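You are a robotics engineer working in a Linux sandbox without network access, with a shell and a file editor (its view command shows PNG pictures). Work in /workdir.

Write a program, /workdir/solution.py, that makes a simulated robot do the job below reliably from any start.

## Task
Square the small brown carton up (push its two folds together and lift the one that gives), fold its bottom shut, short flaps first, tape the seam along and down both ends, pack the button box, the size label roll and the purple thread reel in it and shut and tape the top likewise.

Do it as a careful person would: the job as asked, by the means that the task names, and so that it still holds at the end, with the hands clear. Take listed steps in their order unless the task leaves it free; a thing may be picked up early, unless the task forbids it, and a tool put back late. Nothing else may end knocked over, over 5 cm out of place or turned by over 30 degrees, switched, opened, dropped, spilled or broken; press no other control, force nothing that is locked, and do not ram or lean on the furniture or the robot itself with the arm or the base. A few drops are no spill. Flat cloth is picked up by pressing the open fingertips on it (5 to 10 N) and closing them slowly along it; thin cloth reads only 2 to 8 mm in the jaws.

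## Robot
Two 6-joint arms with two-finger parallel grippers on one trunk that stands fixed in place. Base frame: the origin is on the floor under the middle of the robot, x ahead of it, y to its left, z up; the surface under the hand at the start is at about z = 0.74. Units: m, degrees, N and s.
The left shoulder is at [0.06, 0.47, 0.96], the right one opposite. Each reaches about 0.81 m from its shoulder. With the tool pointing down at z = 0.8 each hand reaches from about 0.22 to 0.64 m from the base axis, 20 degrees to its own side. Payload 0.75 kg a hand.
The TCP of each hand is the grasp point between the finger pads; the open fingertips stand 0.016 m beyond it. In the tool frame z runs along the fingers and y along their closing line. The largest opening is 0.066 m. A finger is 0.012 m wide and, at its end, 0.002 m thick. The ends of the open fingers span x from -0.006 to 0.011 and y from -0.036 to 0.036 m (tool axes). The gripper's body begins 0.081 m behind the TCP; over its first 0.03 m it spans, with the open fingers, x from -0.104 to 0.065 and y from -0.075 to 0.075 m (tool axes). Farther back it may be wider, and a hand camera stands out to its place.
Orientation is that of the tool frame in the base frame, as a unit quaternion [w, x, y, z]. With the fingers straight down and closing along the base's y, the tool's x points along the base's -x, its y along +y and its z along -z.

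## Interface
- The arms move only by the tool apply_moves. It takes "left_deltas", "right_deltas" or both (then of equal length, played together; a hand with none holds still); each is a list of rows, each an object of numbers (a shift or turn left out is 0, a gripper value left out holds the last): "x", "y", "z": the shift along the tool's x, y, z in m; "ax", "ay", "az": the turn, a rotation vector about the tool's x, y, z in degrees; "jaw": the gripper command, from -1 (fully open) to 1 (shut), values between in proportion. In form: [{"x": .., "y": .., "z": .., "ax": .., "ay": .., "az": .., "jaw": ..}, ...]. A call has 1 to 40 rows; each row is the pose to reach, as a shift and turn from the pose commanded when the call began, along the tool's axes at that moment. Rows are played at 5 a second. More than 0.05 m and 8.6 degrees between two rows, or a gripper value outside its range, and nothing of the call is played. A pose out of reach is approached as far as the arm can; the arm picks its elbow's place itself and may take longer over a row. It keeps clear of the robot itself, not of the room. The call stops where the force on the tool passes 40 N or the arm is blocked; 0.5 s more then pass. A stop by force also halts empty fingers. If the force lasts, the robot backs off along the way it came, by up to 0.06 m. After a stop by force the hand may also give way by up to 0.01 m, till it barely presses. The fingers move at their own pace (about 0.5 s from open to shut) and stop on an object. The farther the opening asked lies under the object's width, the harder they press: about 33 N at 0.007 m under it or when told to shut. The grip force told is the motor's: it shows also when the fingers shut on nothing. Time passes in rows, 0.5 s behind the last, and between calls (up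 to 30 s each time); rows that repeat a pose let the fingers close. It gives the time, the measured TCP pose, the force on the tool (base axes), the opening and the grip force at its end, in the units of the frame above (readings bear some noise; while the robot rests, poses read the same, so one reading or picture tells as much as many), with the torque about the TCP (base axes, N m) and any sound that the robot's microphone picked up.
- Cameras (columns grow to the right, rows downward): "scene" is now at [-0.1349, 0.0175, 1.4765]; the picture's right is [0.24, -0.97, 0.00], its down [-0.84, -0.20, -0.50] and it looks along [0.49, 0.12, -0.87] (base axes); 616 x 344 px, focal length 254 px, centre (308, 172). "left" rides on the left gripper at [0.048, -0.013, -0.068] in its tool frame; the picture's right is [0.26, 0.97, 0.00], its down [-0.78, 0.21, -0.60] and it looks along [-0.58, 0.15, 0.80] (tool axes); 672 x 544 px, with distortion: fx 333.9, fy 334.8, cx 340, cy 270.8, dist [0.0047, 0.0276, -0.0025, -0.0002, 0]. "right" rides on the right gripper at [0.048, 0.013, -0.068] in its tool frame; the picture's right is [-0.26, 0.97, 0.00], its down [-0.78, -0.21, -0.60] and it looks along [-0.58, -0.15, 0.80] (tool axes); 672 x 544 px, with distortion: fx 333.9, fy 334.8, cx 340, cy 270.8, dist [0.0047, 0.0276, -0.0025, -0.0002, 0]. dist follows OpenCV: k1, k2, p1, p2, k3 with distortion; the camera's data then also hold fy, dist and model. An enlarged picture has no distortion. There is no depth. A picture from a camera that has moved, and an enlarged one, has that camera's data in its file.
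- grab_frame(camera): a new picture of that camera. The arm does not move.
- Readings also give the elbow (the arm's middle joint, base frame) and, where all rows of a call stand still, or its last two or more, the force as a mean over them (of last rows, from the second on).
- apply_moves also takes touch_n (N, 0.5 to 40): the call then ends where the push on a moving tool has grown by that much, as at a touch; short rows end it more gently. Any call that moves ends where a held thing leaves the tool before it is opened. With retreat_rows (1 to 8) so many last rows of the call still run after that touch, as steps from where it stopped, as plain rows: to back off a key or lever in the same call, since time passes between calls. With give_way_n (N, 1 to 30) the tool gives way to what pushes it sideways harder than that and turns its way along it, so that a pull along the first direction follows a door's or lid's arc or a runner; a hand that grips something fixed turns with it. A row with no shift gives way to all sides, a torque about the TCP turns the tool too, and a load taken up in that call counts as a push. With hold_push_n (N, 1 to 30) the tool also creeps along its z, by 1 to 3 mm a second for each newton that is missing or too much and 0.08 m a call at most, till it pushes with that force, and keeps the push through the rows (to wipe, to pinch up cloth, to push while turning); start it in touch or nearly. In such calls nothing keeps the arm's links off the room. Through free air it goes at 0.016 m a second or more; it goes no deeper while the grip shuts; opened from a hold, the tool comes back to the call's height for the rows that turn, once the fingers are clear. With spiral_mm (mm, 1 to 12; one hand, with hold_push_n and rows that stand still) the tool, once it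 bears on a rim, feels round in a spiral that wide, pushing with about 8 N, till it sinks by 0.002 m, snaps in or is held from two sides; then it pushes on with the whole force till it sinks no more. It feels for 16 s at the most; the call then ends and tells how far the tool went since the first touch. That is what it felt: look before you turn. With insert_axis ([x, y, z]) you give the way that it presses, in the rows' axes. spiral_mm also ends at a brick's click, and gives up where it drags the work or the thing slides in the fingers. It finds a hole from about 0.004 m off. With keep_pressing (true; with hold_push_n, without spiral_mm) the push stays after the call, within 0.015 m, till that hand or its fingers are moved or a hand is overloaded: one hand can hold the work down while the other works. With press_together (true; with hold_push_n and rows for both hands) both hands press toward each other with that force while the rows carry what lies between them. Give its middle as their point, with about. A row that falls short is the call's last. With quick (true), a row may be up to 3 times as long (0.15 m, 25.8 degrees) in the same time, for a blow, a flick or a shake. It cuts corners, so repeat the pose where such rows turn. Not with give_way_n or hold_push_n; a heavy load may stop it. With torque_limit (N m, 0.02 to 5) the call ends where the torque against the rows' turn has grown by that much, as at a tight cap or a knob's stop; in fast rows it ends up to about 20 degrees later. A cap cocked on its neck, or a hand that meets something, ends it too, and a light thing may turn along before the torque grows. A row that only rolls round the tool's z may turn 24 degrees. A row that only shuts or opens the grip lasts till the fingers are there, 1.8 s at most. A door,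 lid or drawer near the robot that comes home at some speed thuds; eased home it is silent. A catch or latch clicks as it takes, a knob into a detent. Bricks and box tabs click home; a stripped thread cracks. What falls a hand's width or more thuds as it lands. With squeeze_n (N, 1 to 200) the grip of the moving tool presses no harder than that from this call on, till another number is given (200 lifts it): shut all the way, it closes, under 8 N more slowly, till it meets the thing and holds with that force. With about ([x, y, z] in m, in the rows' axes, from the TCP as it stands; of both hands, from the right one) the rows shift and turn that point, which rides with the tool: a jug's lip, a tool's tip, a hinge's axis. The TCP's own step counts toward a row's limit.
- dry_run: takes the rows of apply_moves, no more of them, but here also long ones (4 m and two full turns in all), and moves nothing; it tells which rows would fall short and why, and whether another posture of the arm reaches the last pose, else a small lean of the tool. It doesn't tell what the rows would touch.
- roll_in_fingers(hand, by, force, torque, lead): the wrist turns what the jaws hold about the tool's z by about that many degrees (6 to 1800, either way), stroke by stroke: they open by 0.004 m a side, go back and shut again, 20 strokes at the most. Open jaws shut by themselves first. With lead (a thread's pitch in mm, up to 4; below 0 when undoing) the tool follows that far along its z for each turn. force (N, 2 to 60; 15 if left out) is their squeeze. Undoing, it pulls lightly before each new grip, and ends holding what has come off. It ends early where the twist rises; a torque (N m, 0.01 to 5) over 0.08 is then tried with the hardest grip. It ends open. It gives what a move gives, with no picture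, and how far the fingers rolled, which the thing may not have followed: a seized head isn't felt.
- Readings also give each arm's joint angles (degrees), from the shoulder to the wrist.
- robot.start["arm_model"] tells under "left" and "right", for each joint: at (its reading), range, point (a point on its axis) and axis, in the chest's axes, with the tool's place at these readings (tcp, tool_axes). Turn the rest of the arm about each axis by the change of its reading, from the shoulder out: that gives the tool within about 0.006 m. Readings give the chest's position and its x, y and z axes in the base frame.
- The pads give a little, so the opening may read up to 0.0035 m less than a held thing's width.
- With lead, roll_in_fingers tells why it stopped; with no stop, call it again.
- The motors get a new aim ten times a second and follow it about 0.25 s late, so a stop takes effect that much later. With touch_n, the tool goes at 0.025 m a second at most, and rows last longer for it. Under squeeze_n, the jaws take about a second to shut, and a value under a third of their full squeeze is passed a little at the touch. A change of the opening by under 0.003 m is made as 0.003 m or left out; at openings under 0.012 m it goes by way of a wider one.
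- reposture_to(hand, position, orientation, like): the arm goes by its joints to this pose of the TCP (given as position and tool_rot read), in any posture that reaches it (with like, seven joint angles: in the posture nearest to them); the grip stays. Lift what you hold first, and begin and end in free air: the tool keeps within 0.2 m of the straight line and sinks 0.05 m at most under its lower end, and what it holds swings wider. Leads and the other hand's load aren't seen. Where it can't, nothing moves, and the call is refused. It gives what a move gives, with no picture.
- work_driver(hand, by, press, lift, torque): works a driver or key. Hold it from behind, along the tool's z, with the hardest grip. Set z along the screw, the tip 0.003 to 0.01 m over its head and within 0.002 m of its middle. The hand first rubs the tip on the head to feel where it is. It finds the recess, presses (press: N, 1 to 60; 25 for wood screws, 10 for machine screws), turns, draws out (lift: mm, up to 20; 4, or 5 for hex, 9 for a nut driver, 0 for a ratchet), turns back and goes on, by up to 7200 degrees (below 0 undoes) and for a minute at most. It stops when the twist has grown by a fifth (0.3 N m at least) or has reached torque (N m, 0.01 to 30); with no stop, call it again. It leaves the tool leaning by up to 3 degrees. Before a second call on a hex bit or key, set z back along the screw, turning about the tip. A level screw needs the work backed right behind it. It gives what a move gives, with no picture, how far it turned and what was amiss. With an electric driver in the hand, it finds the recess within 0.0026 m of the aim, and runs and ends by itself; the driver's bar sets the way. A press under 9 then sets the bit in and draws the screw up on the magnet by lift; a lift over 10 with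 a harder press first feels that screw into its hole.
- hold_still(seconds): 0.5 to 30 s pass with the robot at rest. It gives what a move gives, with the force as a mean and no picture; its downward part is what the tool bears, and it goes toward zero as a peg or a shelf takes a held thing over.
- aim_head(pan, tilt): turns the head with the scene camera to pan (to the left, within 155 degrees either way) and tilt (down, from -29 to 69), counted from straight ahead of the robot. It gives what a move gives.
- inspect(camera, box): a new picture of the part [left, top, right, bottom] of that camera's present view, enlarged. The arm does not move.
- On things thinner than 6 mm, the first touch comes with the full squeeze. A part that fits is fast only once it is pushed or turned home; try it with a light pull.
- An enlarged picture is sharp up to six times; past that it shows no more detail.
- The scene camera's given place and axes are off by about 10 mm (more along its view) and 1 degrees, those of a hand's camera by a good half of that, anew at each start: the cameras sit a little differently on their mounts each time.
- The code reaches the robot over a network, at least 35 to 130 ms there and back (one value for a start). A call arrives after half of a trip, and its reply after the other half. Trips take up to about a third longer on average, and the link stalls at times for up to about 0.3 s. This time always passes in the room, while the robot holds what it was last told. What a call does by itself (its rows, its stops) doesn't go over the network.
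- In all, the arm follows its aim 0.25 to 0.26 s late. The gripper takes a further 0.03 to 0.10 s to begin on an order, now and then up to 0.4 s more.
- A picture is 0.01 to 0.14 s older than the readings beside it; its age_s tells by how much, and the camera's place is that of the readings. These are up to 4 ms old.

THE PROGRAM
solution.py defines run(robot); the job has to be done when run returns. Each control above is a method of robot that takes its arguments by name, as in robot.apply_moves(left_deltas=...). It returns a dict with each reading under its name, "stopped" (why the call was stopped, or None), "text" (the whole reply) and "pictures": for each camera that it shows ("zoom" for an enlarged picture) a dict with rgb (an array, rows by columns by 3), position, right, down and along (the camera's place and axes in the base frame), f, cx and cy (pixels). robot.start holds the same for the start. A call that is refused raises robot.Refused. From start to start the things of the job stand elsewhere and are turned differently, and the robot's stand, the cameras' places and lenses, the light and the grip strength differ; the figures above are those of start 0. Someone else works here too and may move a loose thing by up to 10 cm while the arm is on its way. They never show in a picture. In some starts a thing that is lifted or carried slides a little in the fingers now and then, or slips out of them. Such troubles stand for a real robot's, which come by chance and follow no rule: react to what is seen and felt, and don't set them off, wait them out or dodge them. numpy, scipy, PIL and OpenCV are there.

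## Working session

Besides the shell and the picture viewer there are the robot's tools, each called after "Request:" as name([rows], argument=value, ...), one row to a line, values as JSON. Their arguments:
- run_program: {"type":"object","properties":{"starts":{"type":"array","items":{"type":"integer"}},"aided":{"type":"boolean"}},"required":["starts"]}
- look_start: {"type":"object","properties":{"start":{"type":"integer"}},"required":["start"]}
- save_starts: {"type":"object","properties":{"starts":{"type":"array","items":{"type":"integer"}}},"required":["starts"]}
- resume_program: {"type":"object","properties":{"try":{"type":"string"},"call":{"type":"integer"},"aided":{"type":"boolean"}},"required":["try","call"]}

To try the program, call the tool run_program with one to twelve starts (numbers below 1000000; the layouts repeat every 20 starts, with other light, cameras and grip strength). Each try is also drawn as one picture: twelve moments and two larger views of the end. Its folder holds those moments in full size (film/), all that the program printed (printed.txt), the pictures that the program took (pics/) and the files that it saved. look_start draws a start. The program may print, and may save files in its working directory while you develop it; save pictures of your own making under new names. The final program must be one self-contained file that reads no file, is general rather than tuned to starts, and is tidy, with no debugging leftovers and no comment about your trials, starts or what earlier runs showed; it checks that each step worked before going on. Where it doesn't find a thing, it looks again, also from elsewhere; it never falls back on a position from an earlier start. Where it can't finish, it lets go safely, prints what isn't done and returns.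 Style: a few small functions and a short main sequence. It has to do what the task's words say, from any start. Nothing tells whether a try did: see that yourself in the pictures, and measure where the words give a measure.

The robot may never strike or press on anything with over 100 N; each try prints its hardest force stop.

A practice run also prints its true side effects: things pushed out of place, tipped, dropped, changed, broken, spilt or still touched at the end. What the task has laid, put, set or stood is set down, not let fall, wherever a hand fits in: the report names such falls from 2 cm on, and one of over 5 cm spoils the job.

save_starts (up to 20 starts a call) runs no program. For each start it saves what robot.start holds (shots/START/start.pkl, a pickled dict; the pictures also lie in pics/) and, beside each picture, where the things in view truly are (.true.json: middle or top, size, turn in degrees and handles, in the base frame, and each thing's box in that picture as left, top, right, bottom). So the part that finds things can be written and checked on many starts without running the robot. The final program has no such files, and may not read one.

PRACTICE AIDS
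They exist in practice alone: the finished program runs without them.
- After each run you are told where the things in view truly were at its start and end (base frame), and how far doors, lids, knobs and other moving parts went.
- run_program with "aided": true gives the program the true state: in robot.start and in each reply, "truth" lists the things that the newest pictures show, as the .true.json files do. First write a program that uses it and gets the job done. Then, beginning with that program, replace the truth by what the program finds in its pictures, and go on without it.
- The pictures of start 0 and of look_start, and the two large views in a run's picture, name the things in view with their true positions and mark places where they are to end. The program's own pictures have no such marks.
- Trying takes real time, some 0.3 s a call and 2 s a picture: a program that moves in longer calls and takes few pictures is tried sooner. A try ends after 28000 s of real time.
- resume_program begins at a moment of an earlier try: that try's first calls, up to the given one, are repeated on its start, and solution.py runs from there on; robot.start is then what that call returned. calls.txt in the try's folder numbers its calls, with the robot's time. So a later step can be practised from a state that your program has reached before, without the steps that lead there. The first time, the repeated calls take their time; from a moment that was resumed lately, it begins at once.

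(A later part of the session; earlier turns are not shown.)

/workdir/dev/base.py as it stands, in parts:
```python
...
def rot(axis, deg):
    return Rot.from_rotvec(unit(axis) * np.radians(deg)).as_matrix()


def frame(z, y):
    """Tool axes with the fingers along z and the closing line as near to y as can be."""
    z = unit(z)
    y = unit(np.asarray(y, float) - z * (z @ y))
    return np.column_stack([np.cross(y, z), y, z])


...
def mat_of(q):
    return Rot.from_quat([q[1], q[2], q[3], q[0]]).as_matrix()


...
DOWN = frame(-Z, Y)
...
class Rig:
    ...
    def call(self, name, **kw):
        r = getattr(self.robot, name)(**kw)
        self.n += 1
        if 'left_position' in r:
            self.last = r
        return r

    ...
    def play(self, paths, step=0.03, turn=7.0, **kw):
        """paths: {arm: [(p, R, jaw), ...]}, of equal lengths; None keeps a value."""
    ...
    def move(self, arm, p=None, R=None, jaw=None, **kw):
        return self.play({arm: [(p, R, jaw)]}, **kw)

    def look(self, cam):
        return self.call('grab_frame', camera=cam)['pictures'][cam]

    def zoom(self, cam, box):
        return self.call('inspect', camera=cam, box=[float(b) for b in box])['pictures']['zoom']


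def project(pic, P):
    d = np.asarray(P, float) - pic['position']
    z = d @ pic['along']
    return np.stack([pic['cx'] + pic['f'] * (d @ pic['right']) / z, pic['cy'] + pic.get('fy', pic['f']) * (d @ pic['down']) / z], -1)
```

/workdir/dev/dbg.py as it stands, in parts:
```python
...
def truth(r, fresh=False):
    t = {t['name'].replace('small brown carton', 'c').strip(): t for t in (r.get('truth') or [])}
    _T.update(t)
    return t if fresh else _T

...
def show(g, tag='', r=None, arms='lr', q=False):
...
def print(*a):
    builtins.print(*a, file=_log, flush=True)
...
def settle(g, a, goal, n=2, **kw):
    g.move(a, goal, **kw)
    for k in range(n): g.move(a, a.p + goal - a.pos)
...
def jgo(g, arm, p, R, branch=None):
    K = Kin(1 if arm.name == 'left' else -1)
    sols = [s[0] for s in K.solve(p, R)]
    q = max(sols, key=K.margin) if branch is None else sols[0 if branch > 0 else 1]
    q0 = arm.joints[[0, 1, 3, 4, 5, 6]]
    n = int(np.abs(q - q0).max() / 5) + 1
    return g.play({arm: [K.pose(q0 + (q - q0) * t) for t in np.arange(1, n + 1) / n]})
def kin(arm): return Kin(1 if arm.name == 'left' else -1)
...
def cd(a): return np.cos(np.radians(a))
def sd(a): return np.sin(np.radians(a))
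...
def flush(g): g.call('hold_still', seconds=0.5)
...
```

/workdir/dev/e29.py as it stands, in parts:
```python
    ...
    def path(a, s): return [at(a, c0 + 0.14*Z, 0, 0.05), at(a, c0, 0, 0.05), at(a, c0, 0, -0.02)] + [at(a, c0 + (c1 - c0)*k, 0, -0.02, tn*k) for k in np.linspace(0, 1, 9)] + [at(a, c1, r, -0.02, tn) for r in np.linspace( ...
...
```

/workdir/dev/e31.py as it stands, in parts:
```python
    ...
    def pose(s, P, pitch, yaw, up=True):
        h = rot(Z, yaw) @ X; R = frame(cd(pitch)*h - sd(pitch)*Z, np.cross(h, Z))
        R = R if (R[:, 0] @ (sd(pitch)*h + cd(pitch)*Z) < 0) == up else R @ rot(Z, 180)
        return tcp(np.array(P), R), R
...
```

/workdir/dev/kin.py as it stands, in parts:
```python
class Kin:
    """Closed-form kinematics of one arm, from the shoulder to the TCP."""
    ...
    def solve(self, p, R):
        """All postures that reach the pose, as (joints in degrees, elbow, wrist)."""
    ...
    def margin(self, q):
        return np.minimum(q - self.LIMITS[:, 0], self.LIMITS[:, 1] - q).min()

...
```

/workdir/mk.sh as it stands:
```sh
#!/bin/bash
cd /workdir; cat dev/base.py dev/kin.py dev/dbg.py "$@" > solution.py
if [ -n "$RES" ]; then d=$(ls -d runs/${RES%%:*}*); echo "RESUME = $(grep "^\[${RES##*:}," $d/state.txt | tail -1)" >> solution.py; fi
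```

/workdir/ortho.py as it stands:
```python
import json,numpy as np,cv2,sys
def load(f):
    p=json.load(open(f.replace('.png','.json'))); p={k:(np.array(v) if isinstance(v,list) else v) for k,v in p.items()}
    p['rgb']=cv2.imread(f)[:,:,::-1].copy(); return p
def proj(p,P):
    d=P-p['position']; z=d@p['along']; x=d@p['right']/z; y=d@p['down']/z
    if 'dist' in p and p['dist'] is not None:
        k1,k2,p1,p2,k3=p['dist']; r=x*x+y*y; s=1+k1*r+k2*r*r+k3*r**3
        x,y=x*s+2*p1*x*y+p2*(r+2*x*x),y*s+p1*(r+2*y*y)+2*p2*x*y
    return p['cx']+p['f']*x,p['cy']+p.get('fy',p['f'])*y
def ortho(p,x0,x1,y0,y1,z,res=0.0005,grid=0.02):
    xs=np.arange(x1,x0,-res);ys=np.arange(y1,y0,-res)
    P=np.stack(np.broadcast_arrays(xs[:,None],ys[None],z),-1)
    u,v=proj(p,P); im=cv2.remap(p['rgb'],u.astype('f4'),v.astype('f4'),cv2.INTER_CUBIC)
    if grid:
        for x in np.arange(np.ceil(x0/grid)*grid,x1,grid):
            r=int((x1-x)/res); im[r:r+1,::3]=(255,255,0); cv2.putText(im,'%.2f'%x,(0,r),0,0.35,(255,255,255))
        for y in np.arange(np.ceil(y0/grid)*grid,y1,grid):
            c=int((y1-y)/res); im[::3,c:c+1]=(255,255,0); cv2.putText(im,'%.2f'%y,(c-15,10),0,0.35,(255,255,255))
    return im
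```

```bash
cd /workdir && cat > /tmp/col.py <<'E'
import pickle, json, glob, numpy as np, cv2
np.set_printoptions(precision=2, suppress=True, linewidth=200)
rows=[]; crops=[]
for n in range(20):
    s=pickle.load(open('shots/%d/start.pkl'%n,'rb')); im=s['pictures']['scene']['rgb'].astype(float)
    T={t['name']:t for t in json.load(open(glob.glob('shots/%d/pics/*scene*.true.json'%n)[0]))['things']}
    b=T.get('small brown carton back wall',T.get('small brown carton back bottom flap'))['box']
    c=im[(b[1]+b[3])//2-4:(b[1]+b[3])//2+4,(b[0]+b[2])//2-8:(b[0]+b[2])//2+8].reshape(-1,3)
    reg=im[max(0,b[1]-30):b[3]+30,max(0,b[0]-120):b[2]+120].reshape(-1,3)
    tb=reg[(reg[:,2]>reg[:,0]*1.15)&(reg[:,2]>reg[:,1])&(reg.sum(1)>200)]
    c=np.median(c,0); t=np.median(tb,0); w=np.median(im.reshape(-1,3)[im.min(2).ravel()>np.percentile(im.min(2),97)],0)
    f=lambda x:np.array([np.log(x[0]/x[1]),np.log(x[2]/x[1]),np.log(x.mean())])
    print(n,c,t,w,f(c)-f(t),f(w)-f(t), s['pictures']['scene']['f'])
    x0=int(np.clip(b[0]-170,0,616-330)); y0=int(np.clip(b[1]-75,0,344-150)); crops.append(im[y0:y0+150,x0:x0+330].astype('u1'))
cv2.imwrite('/tmp/m.png',np.vstack([np.hstack(crops[i:i+4]) for i in range(0,20,4)])[:,:,::-1])
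E
python3 /tmp/col.py
```

```text
0 [179.5 151.  107. ] [119. 140. 154.] [240. 243. 235.] [ 0.34 -0.44  0.06] [ 0.15 -0.13  0.55] 253.9
1 [192.  157.5 112. ] [130. 149. 165.] [255. 255. 255.] [ 0.33 -0.44  0.04] [ 0.14 -0.1   0.54] 259.3
2 [172.  129.   79.5] [ 82.5  90.5 105.5] [245. 228. 200.] [ 0.38 -0.64  0.31] [ 0.16 -0.28  0.88] 214.0
3 [176. 145. 102.] [118. 136. 151.] [255. 255. 253.] [ 0.34 -0.46  0.04] [ 0.14 -0.11  0.63] 278.0
4 [172. 135.  92.] [112. 122. 132.] [239. 229. 216.] [ 0.33 -0.46  0.09] [ 0.13 -0.14  0.63] 280.0
5 [207.  147.5  92. ] [ 94. 103. 122.] [255. 248. 219.] [ 0.43 -0.64  0.34] [ 0.12 -0.29  0.82] 273.7
6 [217. 175. 122.] [143. 159. 171.] [255. 255. 255.] [ 0.32 -0.43  0.08] [ 0.11 -0.07  0.48] 215.0
7 [172. 141.  98.] [116. 136. 150.] [255. 255. 249.] [ 0.36 -0.46  0.02] [ 0.16 -0.12  0.64] 276.5
8 [175. 136.  91.] [106. 117. 125.] [255. 255. 250.] [ 0.35 -0.47  0.14] [ 0.1  -0.09  0.78] 215.7
9 [152. 114.  74.] [ 90.  99. 105.] [255. 243. 218.] [ 0.38 -0.49  0.15] [ 0.14 -0.17  0.89] 208.4
10 [198. 155. 104.] [121. 133. 143.] [244. 238. 226.] [ 0.34 -0.47  0.14] [ 0.12 -0.12  0.58] 274.5
11 [159.5 126.   88. ] [102. 116. 129.] [228. 220. 206.] [ 0.36 -0.47  0.07] [ 0.16 -0.17  0.63] 210.4
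12 [203. 150.  99.] [ 90. 105. 126.] [255. 247. 229.] [ 0.46 -0.6   0.34] [ 0.19 -0.26  0.82] 265.4
13 [153. 124.  90.] [ 91. 103. 118.] [237. 236. 231.] [ 0.33 -0.46  0.16] [ 0.13 -0.16  0.81] 234.6
14 [186. 151. 101.] [118. 135. 145.] [255. 251. 232.] [ 0.34 -0.47  0.1 ] [ 0.15 -0.15  0.62] 250.3
15 [125.  98.  66.] [ 88.  99. 106.] [215. 210. 194.] [ 0.36 -0.46 -0.01] [ 0.14 -0.15  0.75] 252.0
16 [189.  154.5 111. ] [128. 145. 160.] [240. 237. 231.] [ 0.33 -0.43  0.05] [ 0.14 -0.12  0.49] 254.9
17 [173.5 133.   89. ] [113. 123. 132.] [242. 225. 210.] [ 0.35 -0.47  0.07] [ 0.16 -0.14  0.61] 226.6
18 [173. 136.  91.] [120. 132. 142.] [251. 242. 227.] [ 0.34 -0.47  0.02] [ 0.13 -0.14  0.6 ] 220.3
19 [211. 169. 119.] [140. 155. 168.] [255. 255. 248.] [ 0.32 -0.43  0.07] [ 0.1  -0.11  0.49] 239.7
```

View /tmp/m.png

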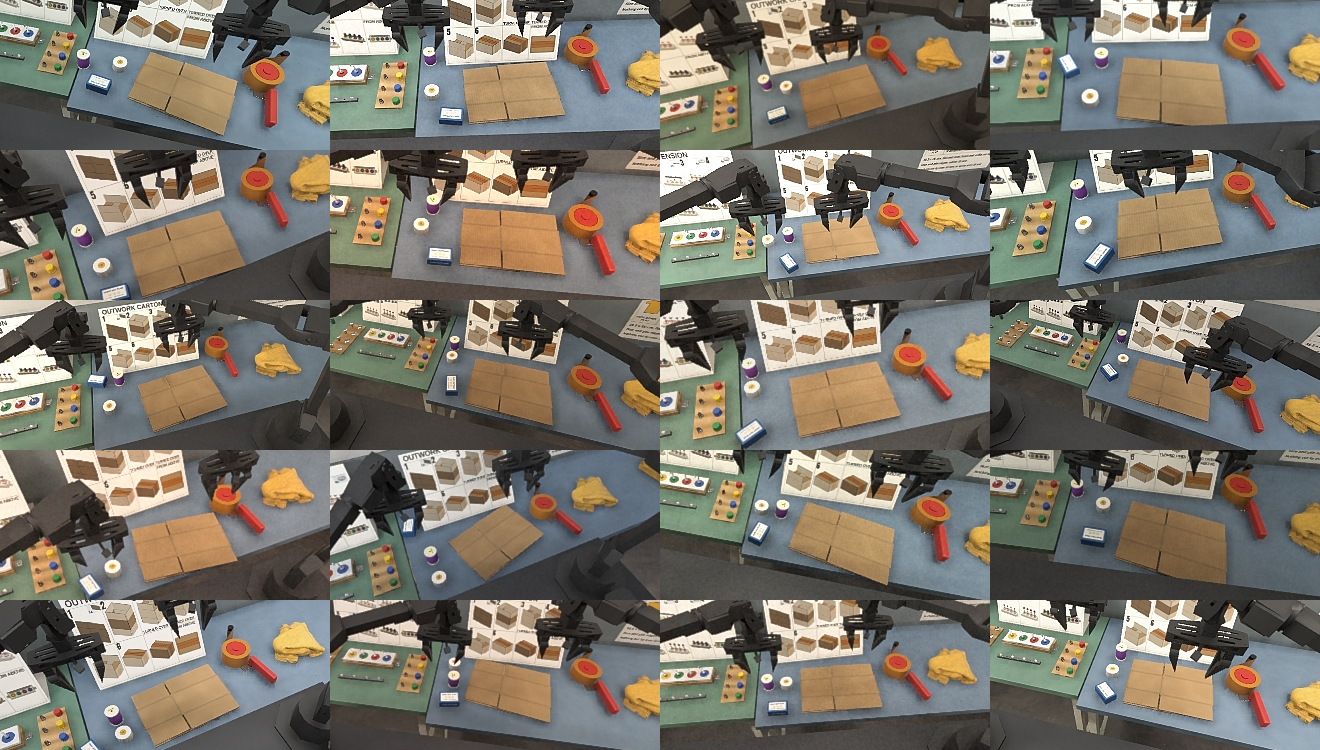

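```bash
cd /workdir && cat > /tmp/hsv.py <<'E'
import sys; sys.path.insert(0,'/workdir')
from ortho import *
import glob
np.set_printoptions(precision=2, suppress=True, linewidth=200)
out=[]
for s in (3,7,12,0,17):
    fs=sorted(glob.glob('runs/048_start%d/pics/*zoom.png'%s))
    im=load(fs[1])['rgb'].astype(float); ref=np.median(im[150:200,280:340].reshape(-1,3),0)
    ims=[np.clip(load(f)['rgb']*(np.array([180,143,98])/ref),0,255).astype('u1') for f in fs[:5]]
    out.append(np.hstack([cv2.resize(i,None,fx=.55,fy=.55,interpolation=cv2.INTER_AREA) for i in (ims[0],ims[2],ims[3],ims[4])]))
    if s in (3,12):
        px=np.vstack([cv2.medianBlur(i,5).reshape(-1,3)[::7] for i in ims[2:5]]).astype('f4')
        _,lab,cen=cv2.kmeans(px,22,None,(3,30,.5),2,cv2.KMEANS_PP_CENTERS)
        h=cv2.cvtColor((cen[None]/255).astype('f4'),cv2.COLOR_RGB2HSV)[0]
        print(s,' '.join('%d/%.2f/%.2f'%tuple(x) for x in h[np.argsort(h[:,0])]))
cv2.imwrite('/tmp/m.png',np.vstack(out)[:,:,::-1])
E
python3 /tmp/hsv.py
```

```text
3 4/0.70/0.76 21/0.69/0.57 28/0.04/0.28 28/0.10/0.13 29/0.49/0.43 31/0.47/0.59 31/0.46/0.65 33/0.46/0.72 35/0.68/0.76 36/0.22/0.67 36/0.11/0.21 36/0.12/0.77 36/0.12/0.91 38/0.60/0.89 38/0.11/0.98 118/0.16/0.40 119/0.16/0.52 199/0.15/0.44 205/0.17/0.58 206/0.17/0.54 207/0.19/0.50 222/0.17/0.38
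12 4/0.71/0.74 22/0.66/0.49 29/0.15/0.10 30/0.13/0.16 31/0.51/0.57 32/0.46/0.63 32/0.46/0.69 34/0.10/0.22 34/0.69/0.73 37/0.19/0.66 39/0.61/0.87 41/0.09/0.86 43/0.09/0.96 75/0.04/0.27 121/0.16/0.46 126/0.16/0.51 182/0.11/0.35 207/0.19/0.54 207/0.19/0.58 207/0.19/0.50 210/0.18/0.44 216/0.56/0.55
```

View /tmp/m.png

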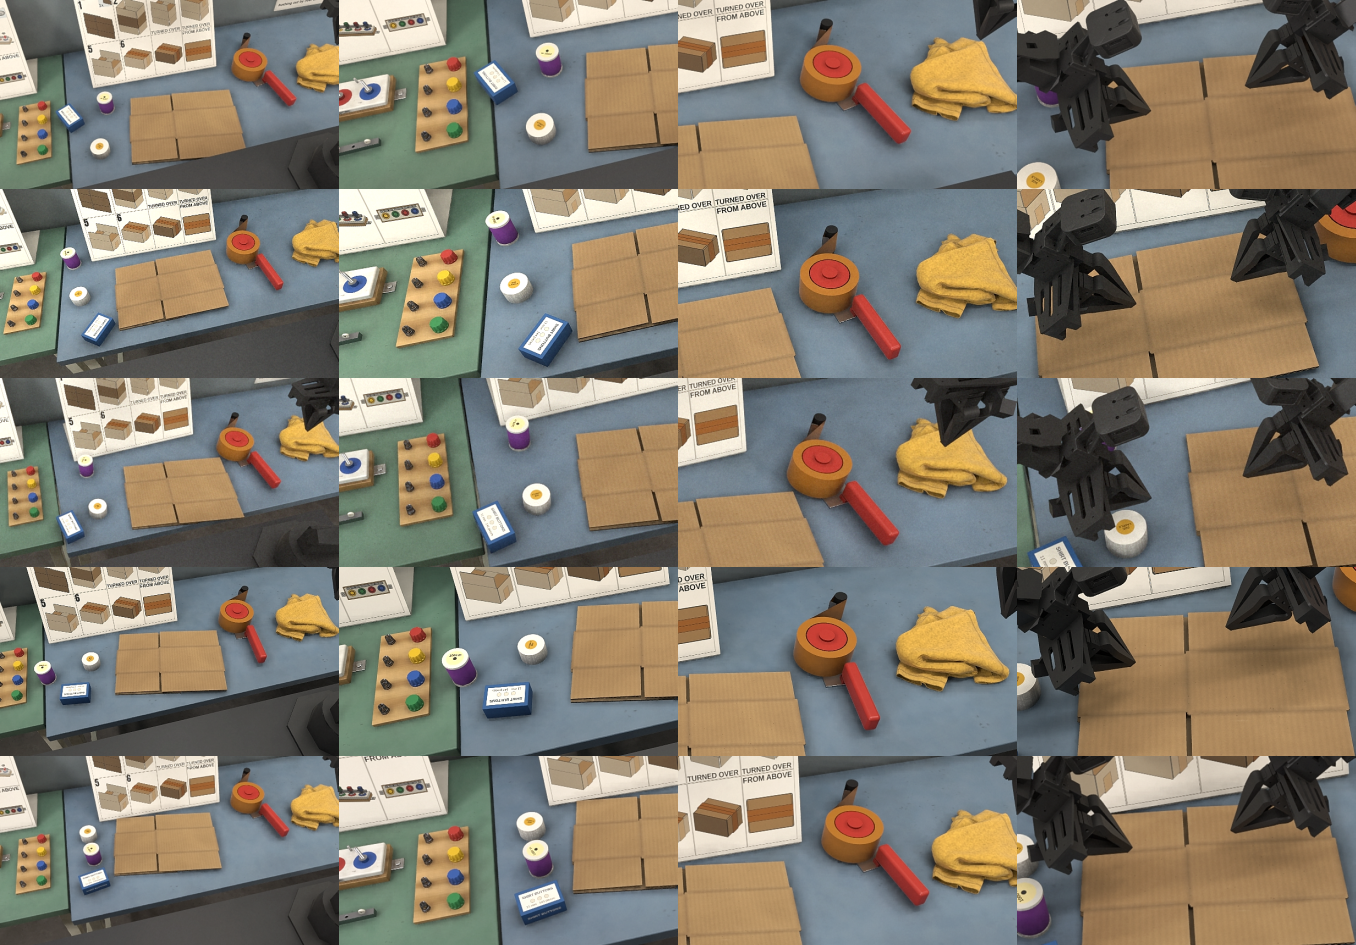

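```bash
cd /workdir && cat > /tmp/tips.py <<'E'
import sys; sys.path.insert(0,'/workdir')
exec(open('/workdir/dev/base.py').read())
from ortho import load
import glob, pickle
from scipy.optimize import minimize, least_squares
np.set_printoptions(precision=1, suppress=True, linewidth=200)
def reads(d):
    f=open(d+'/reads.pkl','rb'); o={}
    while True:
        try: x=pickle.load(f)
        except EOFError: return o
        o[x[0]]=x
def hsv(p,ref): return np.moveaxis(cv2.cvtColor((cv2.GaussianBlur(p['rgb'],(0,0),1)*(np.array([180,143,98])/ref/255)).astype('f4'),cv2.COLOR_RGB2HSV),2,0)
def cover(pic,solids,score):
    m=np.zeros(score.shape,'u1')
    for P in solids: cv2.fillConvexPoly(m,cv2.convexHull((project(pic,P)*16).astype('i4')),1,8,4)
    return cv2.mean(score,m)[0]*cv2.countNonZero(m)
def climb(f,x,step,rounds=5):
    x=np.array(x,float); step=np.array(step,float); best=f(x)
    for r in range(rounds):
        for it in range(30):
            x0=x.copy()
            for i in range(len(x)):
                for s in (1,-1):
                    y=x.copy(); y[i]+=s*step[i]; v=f(y)
                    if v>best: x,best=y,v; break
            if (x==x0).all(): break
            y=2*x-x0; v=f(y)
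            if v>best: x,best=y,v
        step/=2
    return x,best
def cub(lo,hi): return np.array([[x,y,z] for x in (lo[0],hi[0]) for y in (lo[1],hi[1]) for z in (lo[2],hi[2])])
def cyl(r,z0,z1): a=np.linspace(0,2*np.pi,24,endpoint=False); return np.vstack([np.c_[r*np.cos(a),r*np.sin(a),np.full(24,z)] for z in (z0,z1)])
FLAT=[cub((-.092,-.114,0),(.092,.114,.0035)),np.vstack([cub((-.095,-.048,0),(.034,.048,.007)),cub((.034,-.048,.0045),(.224,.048,.0115))]),cub((.037,-.114,.008),(.221,.114,.0115)),
      np.vstack([cub((-.092,-.11,.0035),(-.092,.11,.007)),cub((.031,-.11,.008),(.031,.11,.0115))]),cub((.098,-.11,.004),(.221,.11,.008))]
def corr(p,c,P0=np.array([.42,-.1,.78])):
    R=Rot.from_rotvec(c[3:]).as_matrix(); q=dict(p); q['position']=P0+R@(p['position']-P0)+c[:3]
    for k in ('right','down','along'): q[k]=R@p[k]
    return q
def finger(sh):
    a,b,c,d,e=sh; L=.04
    return np.vstack([cub((-.006+d,-.002,.016+e),(.006+d,.002,.016+e)),cub((-.006+d-L*a,-.002-L*c,.016-L),(.006+d+L*b,.002+L*c,.016-L))])
if __name__=='__main__':
  data=[]; vis=[]
  for s in (3,7,12,0,17):
    d='runs/048_start%d'%s; R=reads(d); fs=sorted(glob.glob(d+'/pics/*zoom.png')); P=[load(f) for f in fs]
    ref=np.median(P[1]['rgb'][150:200,280:340].reshape(-1,3),0); T=R[max(R)][2]
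    H,S,V=hsv(P[1],ref); sc=np.where((H>24)&(H<40)&(S>.32)&(S<.6),1,np.where(V<.3,0,-1)).astype('f4')
    H,S,V=hsv(P[2],ref); sw=np.where(((V>.66)&((S<.3)|(H<60)))|((H>250)&(H<310)&(S>.3)),1,-1).astype('f4')
    c=np.array([*T['c']['centre'][:2],.74]); M=rot(Z,T['c']['yaw'])
    flat=[c+x@M.T for x in FLAT]; reel=[cyl(.022,.74,.798)+[*T['purple thread reel']['centre'][:2],0]]; lab=[cyl(.025,.765,.77)+[*T['size label roll']['centre'][:2],0]]
    f=lambda c:cover(corr(P[1],c),flat,sc)/3+3*cover(corr(P[2],c),reel+lab,sw)-15*np.sum((c[:3]/.02)**2)-15*np.sum((c[3:]/.017)**2)
    cc,_=climb(lambda c:f(np.r_[c,0,0,0,0]),[0,0],[.008,.008]); cc=minimize(lambda c:-f(c),np.r_[cc,0,0,0,0],method='Nelder-Mead',options=dict(initial_simplex=np.r_[cc,0,0,0,0]+np.vstack([np.zeros(6),np.diag([.004,.004,.006,.012,.012,.012])]),maxfev=900)).x
    print(s,'cam',cc[:3]*1000,np.degrees(cc[3:]))
    im=P[1]['rgb'].copy()
    for x in flat: cv2.polylines(im,[cv2.convexHull((project(corr(P[1],cc),x)*16).astype('i4'))],True,(255,0,0),1,16,4)
    if s in (3,0): vis.append(im)
    cal=[k for k in R if k>8 and k+1 in R and R[k][1]['clock']==R[k+1][1]['clock']]
    ns=[int(l.split()[0][1:]) for l in open(d+'/log.txt') if ' cal ' in l]
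    for k,(n,p) in enumerate(zip(ns,P[4:])):
        q=corr(p,cc); H,S,V=hsv(p,ref); im=p['rgb'].copy(); row=''
        for h in ('left','right'):
            if k==5 or (k==4 and h=='right'): continue
            r=R[n][1]; pos=np.array(r[h+'_position']); A=mat_of(r[h+'_tool_rot']); tip=pos+.016*A[:,2]
            dark=np.clip((.33-V)/.05,-1,1).astype('f4'); o=np.zeros(2); B=np.array([q['right'],q['down']])
            for rad in (.035,.022):
                w=np.zeros(V.shape,'u1'); cv2.circle(w,tuple(project(q,tip+o@B).astype(int).tolist()),int(rad*q['f']/.85),1,-1)
                F=pos+finger((.34,.34,.4,0,0))@A.T; sw_=dark*w
                o,_=climb(lambda o:cover(q,[F+o@B],sw_),o,[.004,.004])
            cv2.polylines(im,[cv2.convexHull((project(q,F+o@B)*16).astype('i4'))],True,(255,0,0),1,16,4)
            row+=' %s %s'%(h[0],o*1000)
        print('   ',k,row)
        if s in (3,0) and k in (0,): vis.append(im)
  cv2.imwrite('/tmp/m.png',np.vstack([np.hstack(vis[i:i+2]) for i in range(0,len(vis),2)])[:,:,::-1])
E
time python3 /tmp/tips.py
```

```text
3 cam [ 4.  13.8  6.3] [-0.1 -0.9  0.4]
    0  l [-6.  3.] r [ 6.8 -5.2]
    1  l [-7.3  3.5] r [ 4.5 -4.5]
    2  l [-4.8  3.8] r [ 6.2 -5.5]
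    3  l [-5.3  3.3] r [ 6.5 -4.5]
    4  l [-4.8  4. ]
    5 
    6  l [-5.8  3.3] r [ 6.8 -5.2]
7 cam [ -5.6 -11.    3.8] [-1.3  1.2  0.3]
    0  l [ 3.3 10.5] r [10.2  2. ]
    1  l [1.2 7.5] r [8.8 0.2]
    2  l [ 3.8 10.8] r [10.3  2. ]
    3  l [ 2.3 12.5] r [11.7  3.3]
    4  l [ 7.8 15.8]
    5 
    6  l [ 3.5 10.5] r [10.2  2.5]
12 cam [ 12.4   3.8 -13.8] [-1.2  1.5  0.9]
    0  l [ 3.5 12.8] r [6.8 5. ]
    1  l [2.5 9.3] r [3.2 1.2]
    2  l [ 5.3 15.8] r [4.8 6.5]
    3  l [11.  11.8] r [8.5 4. ]
    4  l [ 4.  19.8]
    5 
    6  l [ 3.5 12.5] r [7.  4.8]
0 cam [-16.1  -6.1 -18.8] [-2.7  1.1 -1.1]
    0  l [-2.8  9.8] r [  3.3 -13.3]
    1  l [-7.   9.3] r [  0.8 -11.5]
    2  l [-0.2  9.5] r [  6.5 -14.5]
    3  l [-4.2 12. ] r [  3.3 -13.8]
    4  l [-1.  13.5]
    5 
    6  l [-2.   9.8] r [  3.  -12.8]
17 cam [-12.3  -7.9 -13.2] [-1.   0.6  0.7]
    0  l [-5.2  0.8] r [ 6.  -1.2]
    1  l [-8.2  0. ] r [ 5.2 -1.8]
    2  l [-6.   1.2] r [ 5.8 -0.8]
    3  l [-1.8  0. ] r [ 6.8 -1.2]
    4  l [-1.5  1.2]
    5 
    6  l [-5.2  0.5] r [ 6.  -1.2]
real	0m3.178s
user	0m2.969s
sys	0m0.222s
```

View /tmp/m.png

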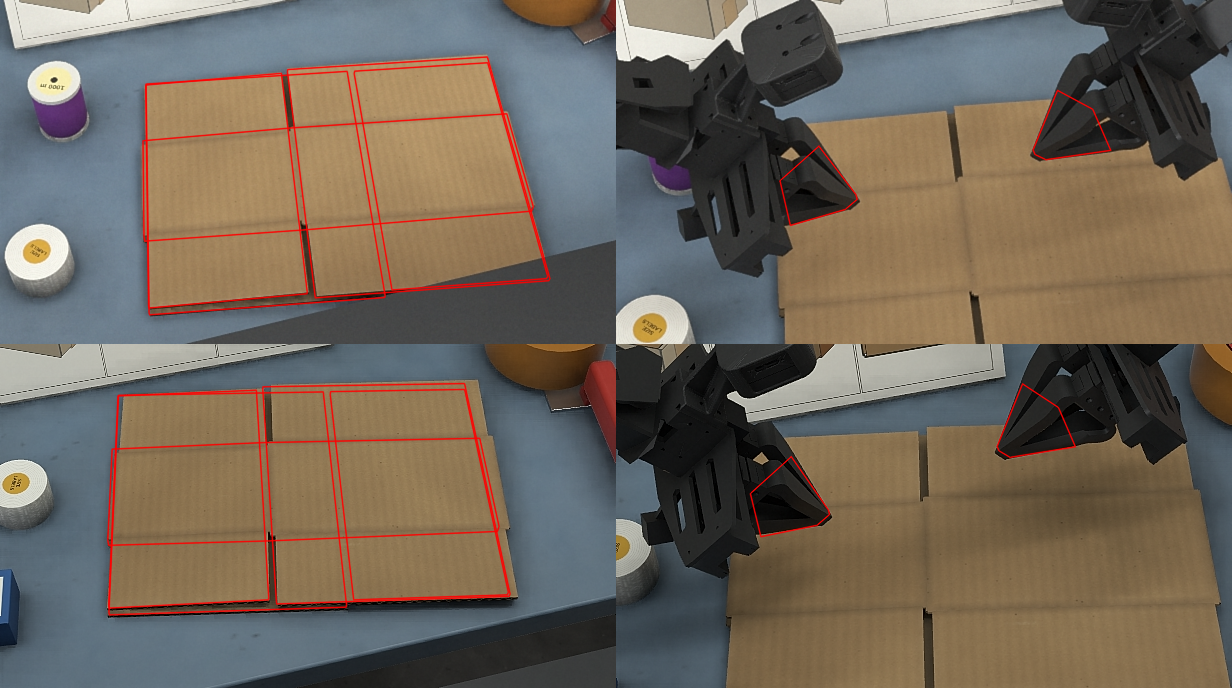

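```bash
cd /workdir && cat > dev/e32.py <<'E'

def run(robot):
    g = Rig(robot); rng = np.random.default_rng(1)
    g.call('aim_head', pan=0, tilt=50)
    g.play({g.L: [(np.array([0.28, 0.36, 1.05]), DOWN, -1)], g.R: [(np.array([0.28, -0.55, 1.05]), DOWN, 1)]}, step=0.045)
    g.look('scene'); t = truth(g.last)['button box']; a = g.L
    b = rot(Z, t['yaw']) @ Y; b *= np.sign(b[1]); R = frame(-Z, b); p = np.array(t['centre']) + 0.008*Z
    jgo(g, a, p + 0.1*Z, R, 1); settle(g, a, p + 0.04*Z); g.look('left'); settle(g, a, p, 1, step=0.01); g.move(a, jaw=1); g.move(a, a.p + 0.2*Z); show(g, 'got', arms='l')
    K = kin(a); out = []
    while len(out) < 50:
        p = rng.uniform([0.3, -0.18, 0.92], [0.46, 0.2, 1.02]); h = rot(Z, rng.uniform(-150, 0)) @ X; pitch = rng.uniform(10, 95)
        R = frame(cd(pitch)*h - sd(pitch)*Z, np.cross(h, Z)) @ rot(Z, rng.uniform(-180, 180)); s = K.solve(p, R)
        if s and K.margin(s[0][0]) > 8 and s[0][0][4] > 12 and abs(s[0][0][3]) < 125: out.append(s[0][0])
    q0 = a.joints[[0, 1, 3, 4, 5, 6]]
    while out:
        i = np.argmin([np.abs(q - q0).max() for q in out]); q0 = out.pop(i)
        jgo(g, a, *K.pose(q0), 1)
        t = truth(g.last, True).get('button box')
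        print('D', json.dumps([a.joints[[0, 1, 3, 4, 5, 6]].tolist(), a.pos.tolist(), a.axes.tolist(), a.force.tolist(), t]))
    flush(g)
E
./mk.sh dev/e32.py && python3 fake.py shot 4
```

```text
ok 65 calls
```

Request:
run_program(starts=[4,0,12], aided=true)

```text
start 4: the program ran to its end; ended at 156 s after 65 calls; force stops 0; side effects: parcel buttons is still touched; picture: runs/049_start4/film.png
truly, at the start (base frame, m): small brown carton middle [0.355, -0.106, 0.742], turned -96.0 degrees; button box middle [0.285, 0.063, 0.756], turned -98.0 degrees; small brown carton inside top [0.313, -0.101, 0.808], turned -96.0 degrees; size label roll middle [0.39, 0.07, 0.755], turned 93.0 degrees; purple thread reel middle [0.518, 0.094, 0.769], turned -23.0 degrees; green thumb knob middle [0.349, 0.21, 0.757], turned -90.0 degrees; blue thumb knob middle [0.401, 0.21, 0.757], turned -90.0 degrees; tension spring middle [0.349, 0.26, 0.757], turned -90.0 degrees; small brown carton left wall middle [0.358, -0.076, 0.748], turned to 2.0 degrees (shut 90.0, open 0.0); small brown carton left bottom flap middle [0.281, -0.068, 0.748], turned to 0.0 degrees (shut 90.0, open 0.0); small brown carton front bottom flap middle [0.274, -0.097, 0.742], turned to 0.0 degrees (shut 90.0, open 0.0); yellow thumb knob middle [0.453, 0.21, 0.757], turned -90.0 degrees; tension spring middle [0.401, 0.26, 0.757], turned -90.0 degrees; small brown carton back wall middle [0.342, -0.235, 0.75], turned to 178.0 degrees (shut 90.0, open 0.0); small brown carton back bottom flap middle [0.261, -0.226, 0.75], turned to 0.0 degrees (shut 90.0, open 0.0); spring peg board middle [0.427, 0.235, 0.747], turned -90.0 degrees
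truly, at the end (base frame, m): button box middle [0.343, 0.102, 0.943], turned -21.0 degrees; small brown carton inside top [0.313, -0.101, 0.808], turned -96.0 degrees; size label roll middle [0.39, 0.07, 0.755], turned 93.0 degrees; purple thread reel middle [0.518, 0.094, 0.769], turned -23.0 degrees; green thumb knob middle [0.349, 0.21, 0.757], turned -90.0 degrees; blue thumb knob middle [0.401, 0.21, 0.757], turned -90.0 degrees; tension spring middle [0.349, 0.26, 0.757], turned -90.0 degrees; tension spring middle [0.401, 0.26, 0.757], turned -90.0 degrees; spring peg board middle [0.427, 0.235, 0.747], turned -90.0 degrees; red thumb knob middle [0.505, 0.21, 0.757], turned -90.0 degrees; small brown carton left wall middle [0.358, -0.076, 0.748], turned to 2.0 degrees (shut 90.0, open 0.0); small brown carton left bottom flap middle [0.281, -0.068, 0.748], turned to 0.0 degrees (shut 90.0, open 0.0); small brown carton left top flap middle [0.435, -0.084, 0.748], turned to 0.0 degrees (shut 90.0, open 0.0); small brown carton front bottom flap middle [0.274, -0.097, 0.742], turned to 0.0 degrees (shut 90.0, open 0.0); small brown carton front top flap middle [0.436, -0.114, 0.742], turned to 0.0 degrees (shut 90.0, open 0.0); red tape gun middle [0.444, -0.5, 0.769], turned -9.0 degrees
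truly, parts that move: small brown carton left wall turns from 90 (shut) to 0 (open) degrees: 2 at the start, 2 to 2 on the way, 2 at the end; small brown carton left bottom flap turns from 90 (shut) to 0 (open) degrees: 0 at the start, 0 to 0 on the way, 0 at the end; small brown carton front bottom flap turns from 90 (shut) to 0 (open) degrees: 0 at the start, 0 to 0 on the way, 0 at the end; small brown carton back wall turns from 90 (shut) to 0 (open) degrees: 178 at the start, 178 to 178 on the way, 178 at the end; small brown carton back bottom flap turns from 90 (shut) to 0 (open) degrees: 0 at the start, 0 to 0 on the way, 0 at the end; small brown carton left top flap turns from 90 (shut) to 0 (open) degrees: 0 at the start, 0 to 0 on the way, 0 at the end; small brown carton front top flap turns from 90 (shut) to 0 (open) degrees: 0 at the start, 0 to 0 on the way, 0 at the end; small brown carton back top flap turns from 90 (shut) to 0 (open) degrees: 0 at the start, 0 to 0 on the way, 0 at the end

start 0: the program ran to its end; ended at 159 s after 65 calls; force stops 0; side effects: parcel buttons is still touched; picture: runs/049_start0/film.png
truly, at the start (base frame, m): small brown carton middle [0.434, -0.113, 0.742], turned -102.0 degrees; button box middle [0.364, 0.104, 0.756], turned 82.0 degrees; small brown carton inside top [0.392, -0.104, 0.808], turned -102.0 degrees; size label roll middle [0.465, 0.052, 0.755], turned 161.0 degrees; purple thread reel middle [0.444, 0.179, 0.769], turned -99.0 degrees; small brown carton back bottom flap middle [0.326, -0.223, 0.75], turned to 0.0 degrees (shut 90.0, open 0.0); small brown carton back wall middle [0.406, -0.24, 0.75], turned to 178.0 degrees (shut 90.0, open 0.0); small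 brown carton back top flap middle [0.485, -0.258, 0.75], turned to 0.0 degrees (shut 90.0, open 0.0); small brown carton front bottom flap middle [0.354, -0.096, 0.742], turned to 0.0 degrees (shut 90.0, open 0.0); small brown carton left bottom flap middle [0.364, -0.067, 0.748], turned to 0.0 degrees (shut 90.0, open 0.0); small brown carton left wall middle [0.44, -0.084, 0.748], turned to 2.0 degrees (shut 90.0, open 0.0); small brown carton front top flap middle [0.513, -0.131, 0.742], turned to 0.0 degrees (shut 90.0, open 0.0); small brown carton left top flap middle [0.516, -0.101, 0.748], turned to 0.0 degrees (shut 90.0, open 0.0); green thumb knob middle [0.399, 0.26, 0.757], turned -90.0 degrees; blue thumb knob middle [0.451, 0.26, 0.757], turned -90.0 degrees; red tape gun middle [0.489, -0.436, 0.769], turned -6.0 degrees
truly, at the end (base frame, m): button box middle [0.342, 0.106, 0.939], turned 159.0 degrees; small brown carton inside top [0.392, -0.104, 0.808], turned -102.0 degrees; size label roll middle [0.465, 0.052, 0.755], turned 161.0 degrees; purple thread reel middle [0.444, 0.179, 0.769], turned -99.0 degrees; green thumb knob middle [0.399, 0.26, 0.757], turned -90.0 degrees; blue thumb knob middle [0.451, 0.26, 0.757], turned -90.0 degrees; small brown carton left bottom flap middle [0.364, -0.067, 0.748], turned to 0.0 degrees (shut 90.0, open 0.0); tension spring middle [0.399, 0.31, 0.757], turned -90.0 degrees; small brown carton front bottom flap middle [0.354, -0.096, 0.742], turned to 0.0 degrees (shut 90.0, open 0.0); small brown carton left wall middle [0.44, -0.084, 0.748], turned to 2.0 degrees (shut 90.0, open 0.0); tension spring middle [0.451, 0.31, 0.757], turned -90.0 degrees; spring peg board middle [0.477, 0.285, 0.747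], turned -90.0 degrees; tension spring middle [0.503, 0.31, 0.757], turned -90.0 degrees; red thumb knob middle [0.555, 0.26, 0.757], turned -90.0 degrees; small brown carton left top flap middle [0.516, -0.101, 0.748], turned to 0.0 degrees (shut 90.0, open 0.0); small brown carton front top flap middle [0.513, -0.131, 0.742], turned to 0.0 degrees (shut 90.0, open 0.0)
truly, parts that move: small brown carton back bottom flap turns from 90 (shut) to 0 (open) degrees: 0 at the start, 0 to 0 on the way, 0 at the end; small brown carton back wall turns from 90 (shut) to 0 (open) degrees: 178 at the start, 178 to 178 on the way, 178 at the end; small brown carton back top flap turns from 90 (shut) to 0 (open) degrees: 0 at the start, 0 to 0 on the way, 0 at the end; small brown carton front bottom flap turns from 90 (shut) to 0 (open) degrees: 0 at the start, 0 to 0 on the way, 0 at the end; small brown carton left bottom flap turns from 90 (shut) to 0 (open) degrees: 0 at the start, 0 to 0 on the way, 0 at the end; small brown carton left wall turns from 90 (shut) to 0 (open) degrees: 2 at the start, 2 to 2 on the way, 2 at the end; small brown carton front top flap turns from 90 (shut) to 0 (open) degrees: 0 at the start, 0 to 0 on the way, 0 at the end; small brown carton left top flap turns from 90 (shut) to 0 (open) degrees: 0 at the start, 0 to 0 on the way, 0 at the end

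start 12: the program ran to its end; ended at 156 s after 65 calls; force stops 0; side effects: parcel buttons is still touched; picture: runs/049_start12/film.png
truly, at the start (base frame, m): small brown carton middle [0.387, -0.248, 0.742], turned -98.0 degrees; button box middle [0.328, 0.02, 0.756], turned -165.0 degrees; small brown carton inside top [0.346, -0.243, 0.808], turned -98.0 degrees; size label roll middle [0.367, -0.063, 0.755], turned 95.0 degrees; purple thread reel middle [0.52, -0.057, 0.769], turned -29.0 degrees; small brown carton back wall middle [0.369, -0.377, 0.75], turned to 178.0 degrees (shut 90.0, open 0.0); small brown carton back bottom flap middle [0.289, -0.366, 0.75], turned to 0.0 degrees (shut 90.0, open 0.0); small brown carton back top flap middle [0.45, -0.388, 0.75], turned to 0.0 degrees (shut 90.0, open 0.0); green thumb knob middle [0.399, 0.11, 0.757], turned -90.0 degrees; small brown carton left bottom flap middle [0.315, -0.208, 0.748], turned to 0.0 degrees (shut 90.0, open 0.0); blue thumb knob middle [0.451, 0.11, 0.757], turned -90.0 degrees; small brown carton front bottom flap middle [0.307, -0.237, 0.742], turned to 0.0 degrees (shut 90.0, open 0.0); tension spring middle [0.399, 0.16, 0.757], turned -90.0 degrees; small brown carton left wall middle [0.391, -0.219, 0.748], turned to 2.0 degrees (shut 90.0, open 0.0); red tape gun middle [0.462, -0.558, 0.769], turned 5.0 degrees; small brown carton front top flap middle [0.468, -0.26, 0.742], turned to 0.0 degrees (shut 90.0, open 0.0)
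truly, at the end (base frame, m): button box middle [0.337, 0.094, 0.93], turned -24.0 degrees; small brown carton inside top [0.346, -0.243, 0.808], turned -98.0 degrees; size label roll middle [0.367, -0.063, 0.755], turned 95.0 degrees; purple thread reel middle [0.52, -0.057, 0.769], turned -29.0 degrees; green thumb knob middle [0.399, 0.11, 0.757], turned -90.0 degrees; blue thumb knob middle [0.451, 0.11, 0.757], turned -90.0 degrees; tension spring middle [0.451, 0.16, 0.757], turned -90.0 degrees; spring peg board middle [0.477, 0.135, 0.747], turned -90.0 degrees; yellow thumb knob middle [0.503, 0.11, 0.757], turned -90.0 degrees; tension spring middle [0.503, 0.16, 0.757], turned -90.0 degrees; red thumb knob middle [0.555, 0.11, 0.757], turned -90.0 degrees; tension spring middle [0.555, 0.16, 0.757], turned -90.0 degrees; eyelet bar middle [0.412, 0.34, 0.75], turned -88.0 degrees; small brown carton right bottom flap middle [0.288, -0.396, 0.744], turned to -0.0 degrees (shut 90.0, open 0.0); small brown carton right wall middle [0.365, -0.407, 0.744], turned to 2.0 degrees (shut 90.0, open 0.0); red tape gun middle [0.462, -0.558, 0.769], turned 5.0 degrees
truly, parts that move: small brown carton back wall turns from 90 (shut) to 0 (open) degrees: 178 at the start, 178 to 178 on the way, 178 at the end; small brown carton back bottom flap turns from 90 (shut) to 0 (open) degrees: 0 at the start, 0 to 0 on the way, 0 at the end; small brown carton back top flap turns from 90 (shut) to 0 (open) degrees: 0 at the start, 0 to 0 on the way, 0 at the end; small brown carton left bottom flap turns from 90 (shut) to 0 (open) degrees: 0 at the start, 0 to 0 on the way, 0 at the end; small brown carton front bottom flap turns from 90 (shut) to 0 (open) degrees: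 0 at the start, 0 to 0 on the way, 0 at the end; small brown carton left wall turns from 90 (shut) to 0 (open) degrees: 2 at the start, 2 to 2 on the way, 2 at the end; small brown carton front top flap turns from 90 (shut) to 0 (open) degrees: 0 at the start, 0 to 0 on the way, 0 at the end; small brown carton left top flap turns from 90 (shut) to 0 (open) degrees: 0 at the start, 0 to 0 on the way, 0 at the end
```

```bash
cd /workdir && cat > /tmp/err.py <<'E'
exec(open('/workdir/dev/base.py').read()); exec(open('/workdir/dev/kin.py').read())
import json
np.set_printoptions(precision=1, suppress=True, linewidth=200)
K=Kin(1)
def axes(q):
    p,R=K.pose(q); J=[];W=[]
    for i in range(6):
        d=np.zeros(6); d[i]=.01; p1,R1=K.pose(q+d); J.append((p1-p)*100); W.append(Rot.from_matrix(R1@R.T).as_rotvec()/np.radians(.01))
    return np.array(J).T,np.array(W).T
for s in (4,0,12):
    D=[json.loads(l[2:]) for l in open('runs/049_start%d/log.txt'%s) if l.startswith('D ')]
    D=[d for d in D if d[4]]
    E=np.array([np.array(d[4]['centre'])-d[1] for d in D])
    def fit(name,cols):
        A=np.vstack([np.hstack([np.array(d[2])]+cols(d)) for d in D]); x=np.linalg.lstsq(A,E.ravel(),rcond=1e-6)[0]; r=(E.ravel()-A@x).reshape(-1,3)*1000
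        print(s,len(D),name,'rms',r.std(0),'max',np.abs(r).max(0),'tool',x[:3]*1000,'x',x[3:]*(1 if name[0]=='j' else 1000)); return r
    fit('const',lambda d:[np.eye(3)])
    fit('joints',lambda d:[axes(np.array(d[0]))[0][:,:5]])
    def grav(d):
        J,W=axes(np.array(d[0])); return [J[:,:5],J[:,1:5]*(-J[2,1:5]/np.radians(1))]
    fit('j+grav',grav)
    def grav2(d):
        J,W=axes(np.array(d[0])); return [J[:,:5],J[:,1:5]*(-J[2,1:5]/np.radians(1)),J[:,:5]*np.tanh(np.array(d[3])@J[:,:5]/np.radians(1)/.3)]
    fit('j+grav+fr',grav2)
    t=np.array([d[4]['tilt']-np.degrees(np.arccos(-np.array(d[2])[2,2])) for d in D]); print('   tilt err mean %.1f sd %.1f max %.1f'%(t.mean(),t.std(),np.abs(t).max()))
E
python3 /tmp/err.py; grep -A1 got runs/049_start*/log.txt | cut -c1-200 | grep got
```

```text
4 50 const rms [4.5 4.6 6.4] max [13.2 12.  12.7] tool [5.4 1.1 9.1] x [-1.9 -0.7 -1.3]
4 50 joints rms [0.8 0.9 1.1] max [2.  2.4 2.4] tool [5.  0.3 6.4] x [ 0.9  0.8 -0.9 -3.8  1.1]
4 50 j+grav rms [0.8 0.8 0.6] max [2.2 2.2 1.4] tool [5.1 0.1 8. ] x [ 0.9  0.4 -2.3 -4.   0.9  0.1  4.7  2.1  0.1]
4 50 j+grav+fr rms [0.8 0.8 0.6] max [2.1 2.4 1.4] tool [5.1 0.1 7.9] x [ 0.9  0.5 -2.3 -4.   0.9  0.1  4.7  1.9  0.2  0.   0.   0.  -0.  -0.1]
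   tilt err mean -0.5 sd 4.3 max 7.9
0 50 const rms [3.6 3.6 4.8] max [9.2 9.4 8.6] tool [0.9 0.5 6.3] x [-2.3 -3.  -3.3]
0 50 joints rms [0.6 0.6 0.9] max [1.3 1.3 2.4] tool [0.6 0.1 7.1] x [ 0.9  0.3 -0.2 -3.  -0.1]
0 50 j+grav rms [0.6 0.5 0.5] max [1.5 1.2 1.5] tool [ 0.6 -0.1  8.4] x [ 0.9 -0.  -1.1 -3.1 -0.2  0.2  3.2  1.9  0.3]
0 50 j+grav+fr rms [0.6 0.5 0.5] max [1.4 1.4 1.5] tool [ 0.6 -0.1  8.1] x [ 0.9  0.  -1.1 -3.1 -0.2  0.2  3.   1.6  0.2  0.   0.  -0.   0.1 -0.1]
   tilt err mean -0.3 sd 3.1 max 6.1
12 50 const rms [5.8 6.4 8.4] max [13.4 13.6 15.5] tool [3.4 0.2 4.9] x [ -6.2 -15.3  -8.5]
12 50 joints rms [2.  2.3 3.1] max [4.5 4.5 8.1] tool [ 2.8  0.  12.9] x [ 2.2  0.3 -0.2 -4.7 -2. ]
12 50 j+grav rms [2.1 2.4 2.9] max [4.4 5.7 7.8] tool [ 2.8  0.  16.1] x [ 2.2 -0.9 -0.4 -4.7 -2.3  1.2  1.8  7.7  3.2]
12 50 j+grav+fr rms [2.1 2.3 2.9] max [4.6 5.4 7.4] tool [ 2.9 -0.1 16.6] x [ 2.2 -1.1 -0.4 -4.6 -2.4  1.2  2.1  8.2  3.8 -0.1 -0.   0.1 -0.2  0. ]
   tilt err mean -0.3 sd 5.1 max 10.1
runs/049_start0/log.txt:#12 got |L 364 105 951 e -1 1 -10 F 1 -2 -5 w47
runs/049_start12/log.txt:#12 got |L 328 23 949 e 0 3 -13 F 1 1 -6 w47
runs/049_start4/log.txt:#12 got |L 285 65 949 e -1 3 -12 F 0 1 -6 w47
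```

```bash
cd /workdir
cat > /tmp/err2.py <<'E'
exec(open('/tmp/err.py').read().split('for s in')[0])
from scipy.optimize import least_squares
for s in (4,0,12):
    D=[json.loads(l[2:]) for l in open('runs/049_start%d/log.txt'%s) if l.startswith('D ')]
    def res(x,split=None):
        o=[]
        for k,d in enumerate(D):
            q=K.solve(np.array(d[1]),np.array(d[2]))[0][0]; J,W=axes(q); g=-J[2]/np.radians(1)
            p,R=K.pose(q+x[:6]+x[10:14]@np.eye(6)[1:5]*g); t=d[4]; Rb=R@rot(Y,x[9])
            e=(np.degrees(np.arctan2(Rb[1,0],Rb[0,0]))-t['yaw']+90)%180-90
            o.append(np.r_[(p+R@x[6:9]/1000-t['centre'])*1000,e*np.hypot(*Rb[:2,0]),np.degrees(np.arccos(-Rb[2,2]))-t['tilt']])
        return np.array(o)
    r=least_squares(lambda x:res(x).ravel(),np.zeros(14),diff_step=None,x_scale=1); print(s,r.x,res(r.x).std(0))
    if s==12: print(np.round(np.linalg.norm(res(r.x)[:,:3],axis=1)).astype(int))
E
python3 /tmp/err2.py
```

```text
4 [ 0.9  0.5 -2.2 -3.8  1.   1.8  5.1  0.   8.   3.7  0.   4.3  1.1  0.2] [0.8 0.9 0.6 0.4 1.1]
0 [ 0.9  0.  -1.1 -3.1 -0.1  2.3  0.6 -0.1  8.4  2.3  0.2  3.   1.1  0.2] [0.6 0.5 0.5 0.4 1. ]
12 [ 2.1 -0.9 -0.2 -4.5 -2.   2.1  2.7  0.  16.7  4.8  1.2  1.1  5.8  3.4] [2.1 2.2 3.  0.7 0.8]
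[7 7 9 7 2 3 3 3 4 4 2 4 3 1 2 1 3 2 2 2 1 3 2 3 3 3 3 5 5 3 4 5 5 4 4 4 2 4 4 3 4 4 6 6 7 6 6 5 4 4]
```

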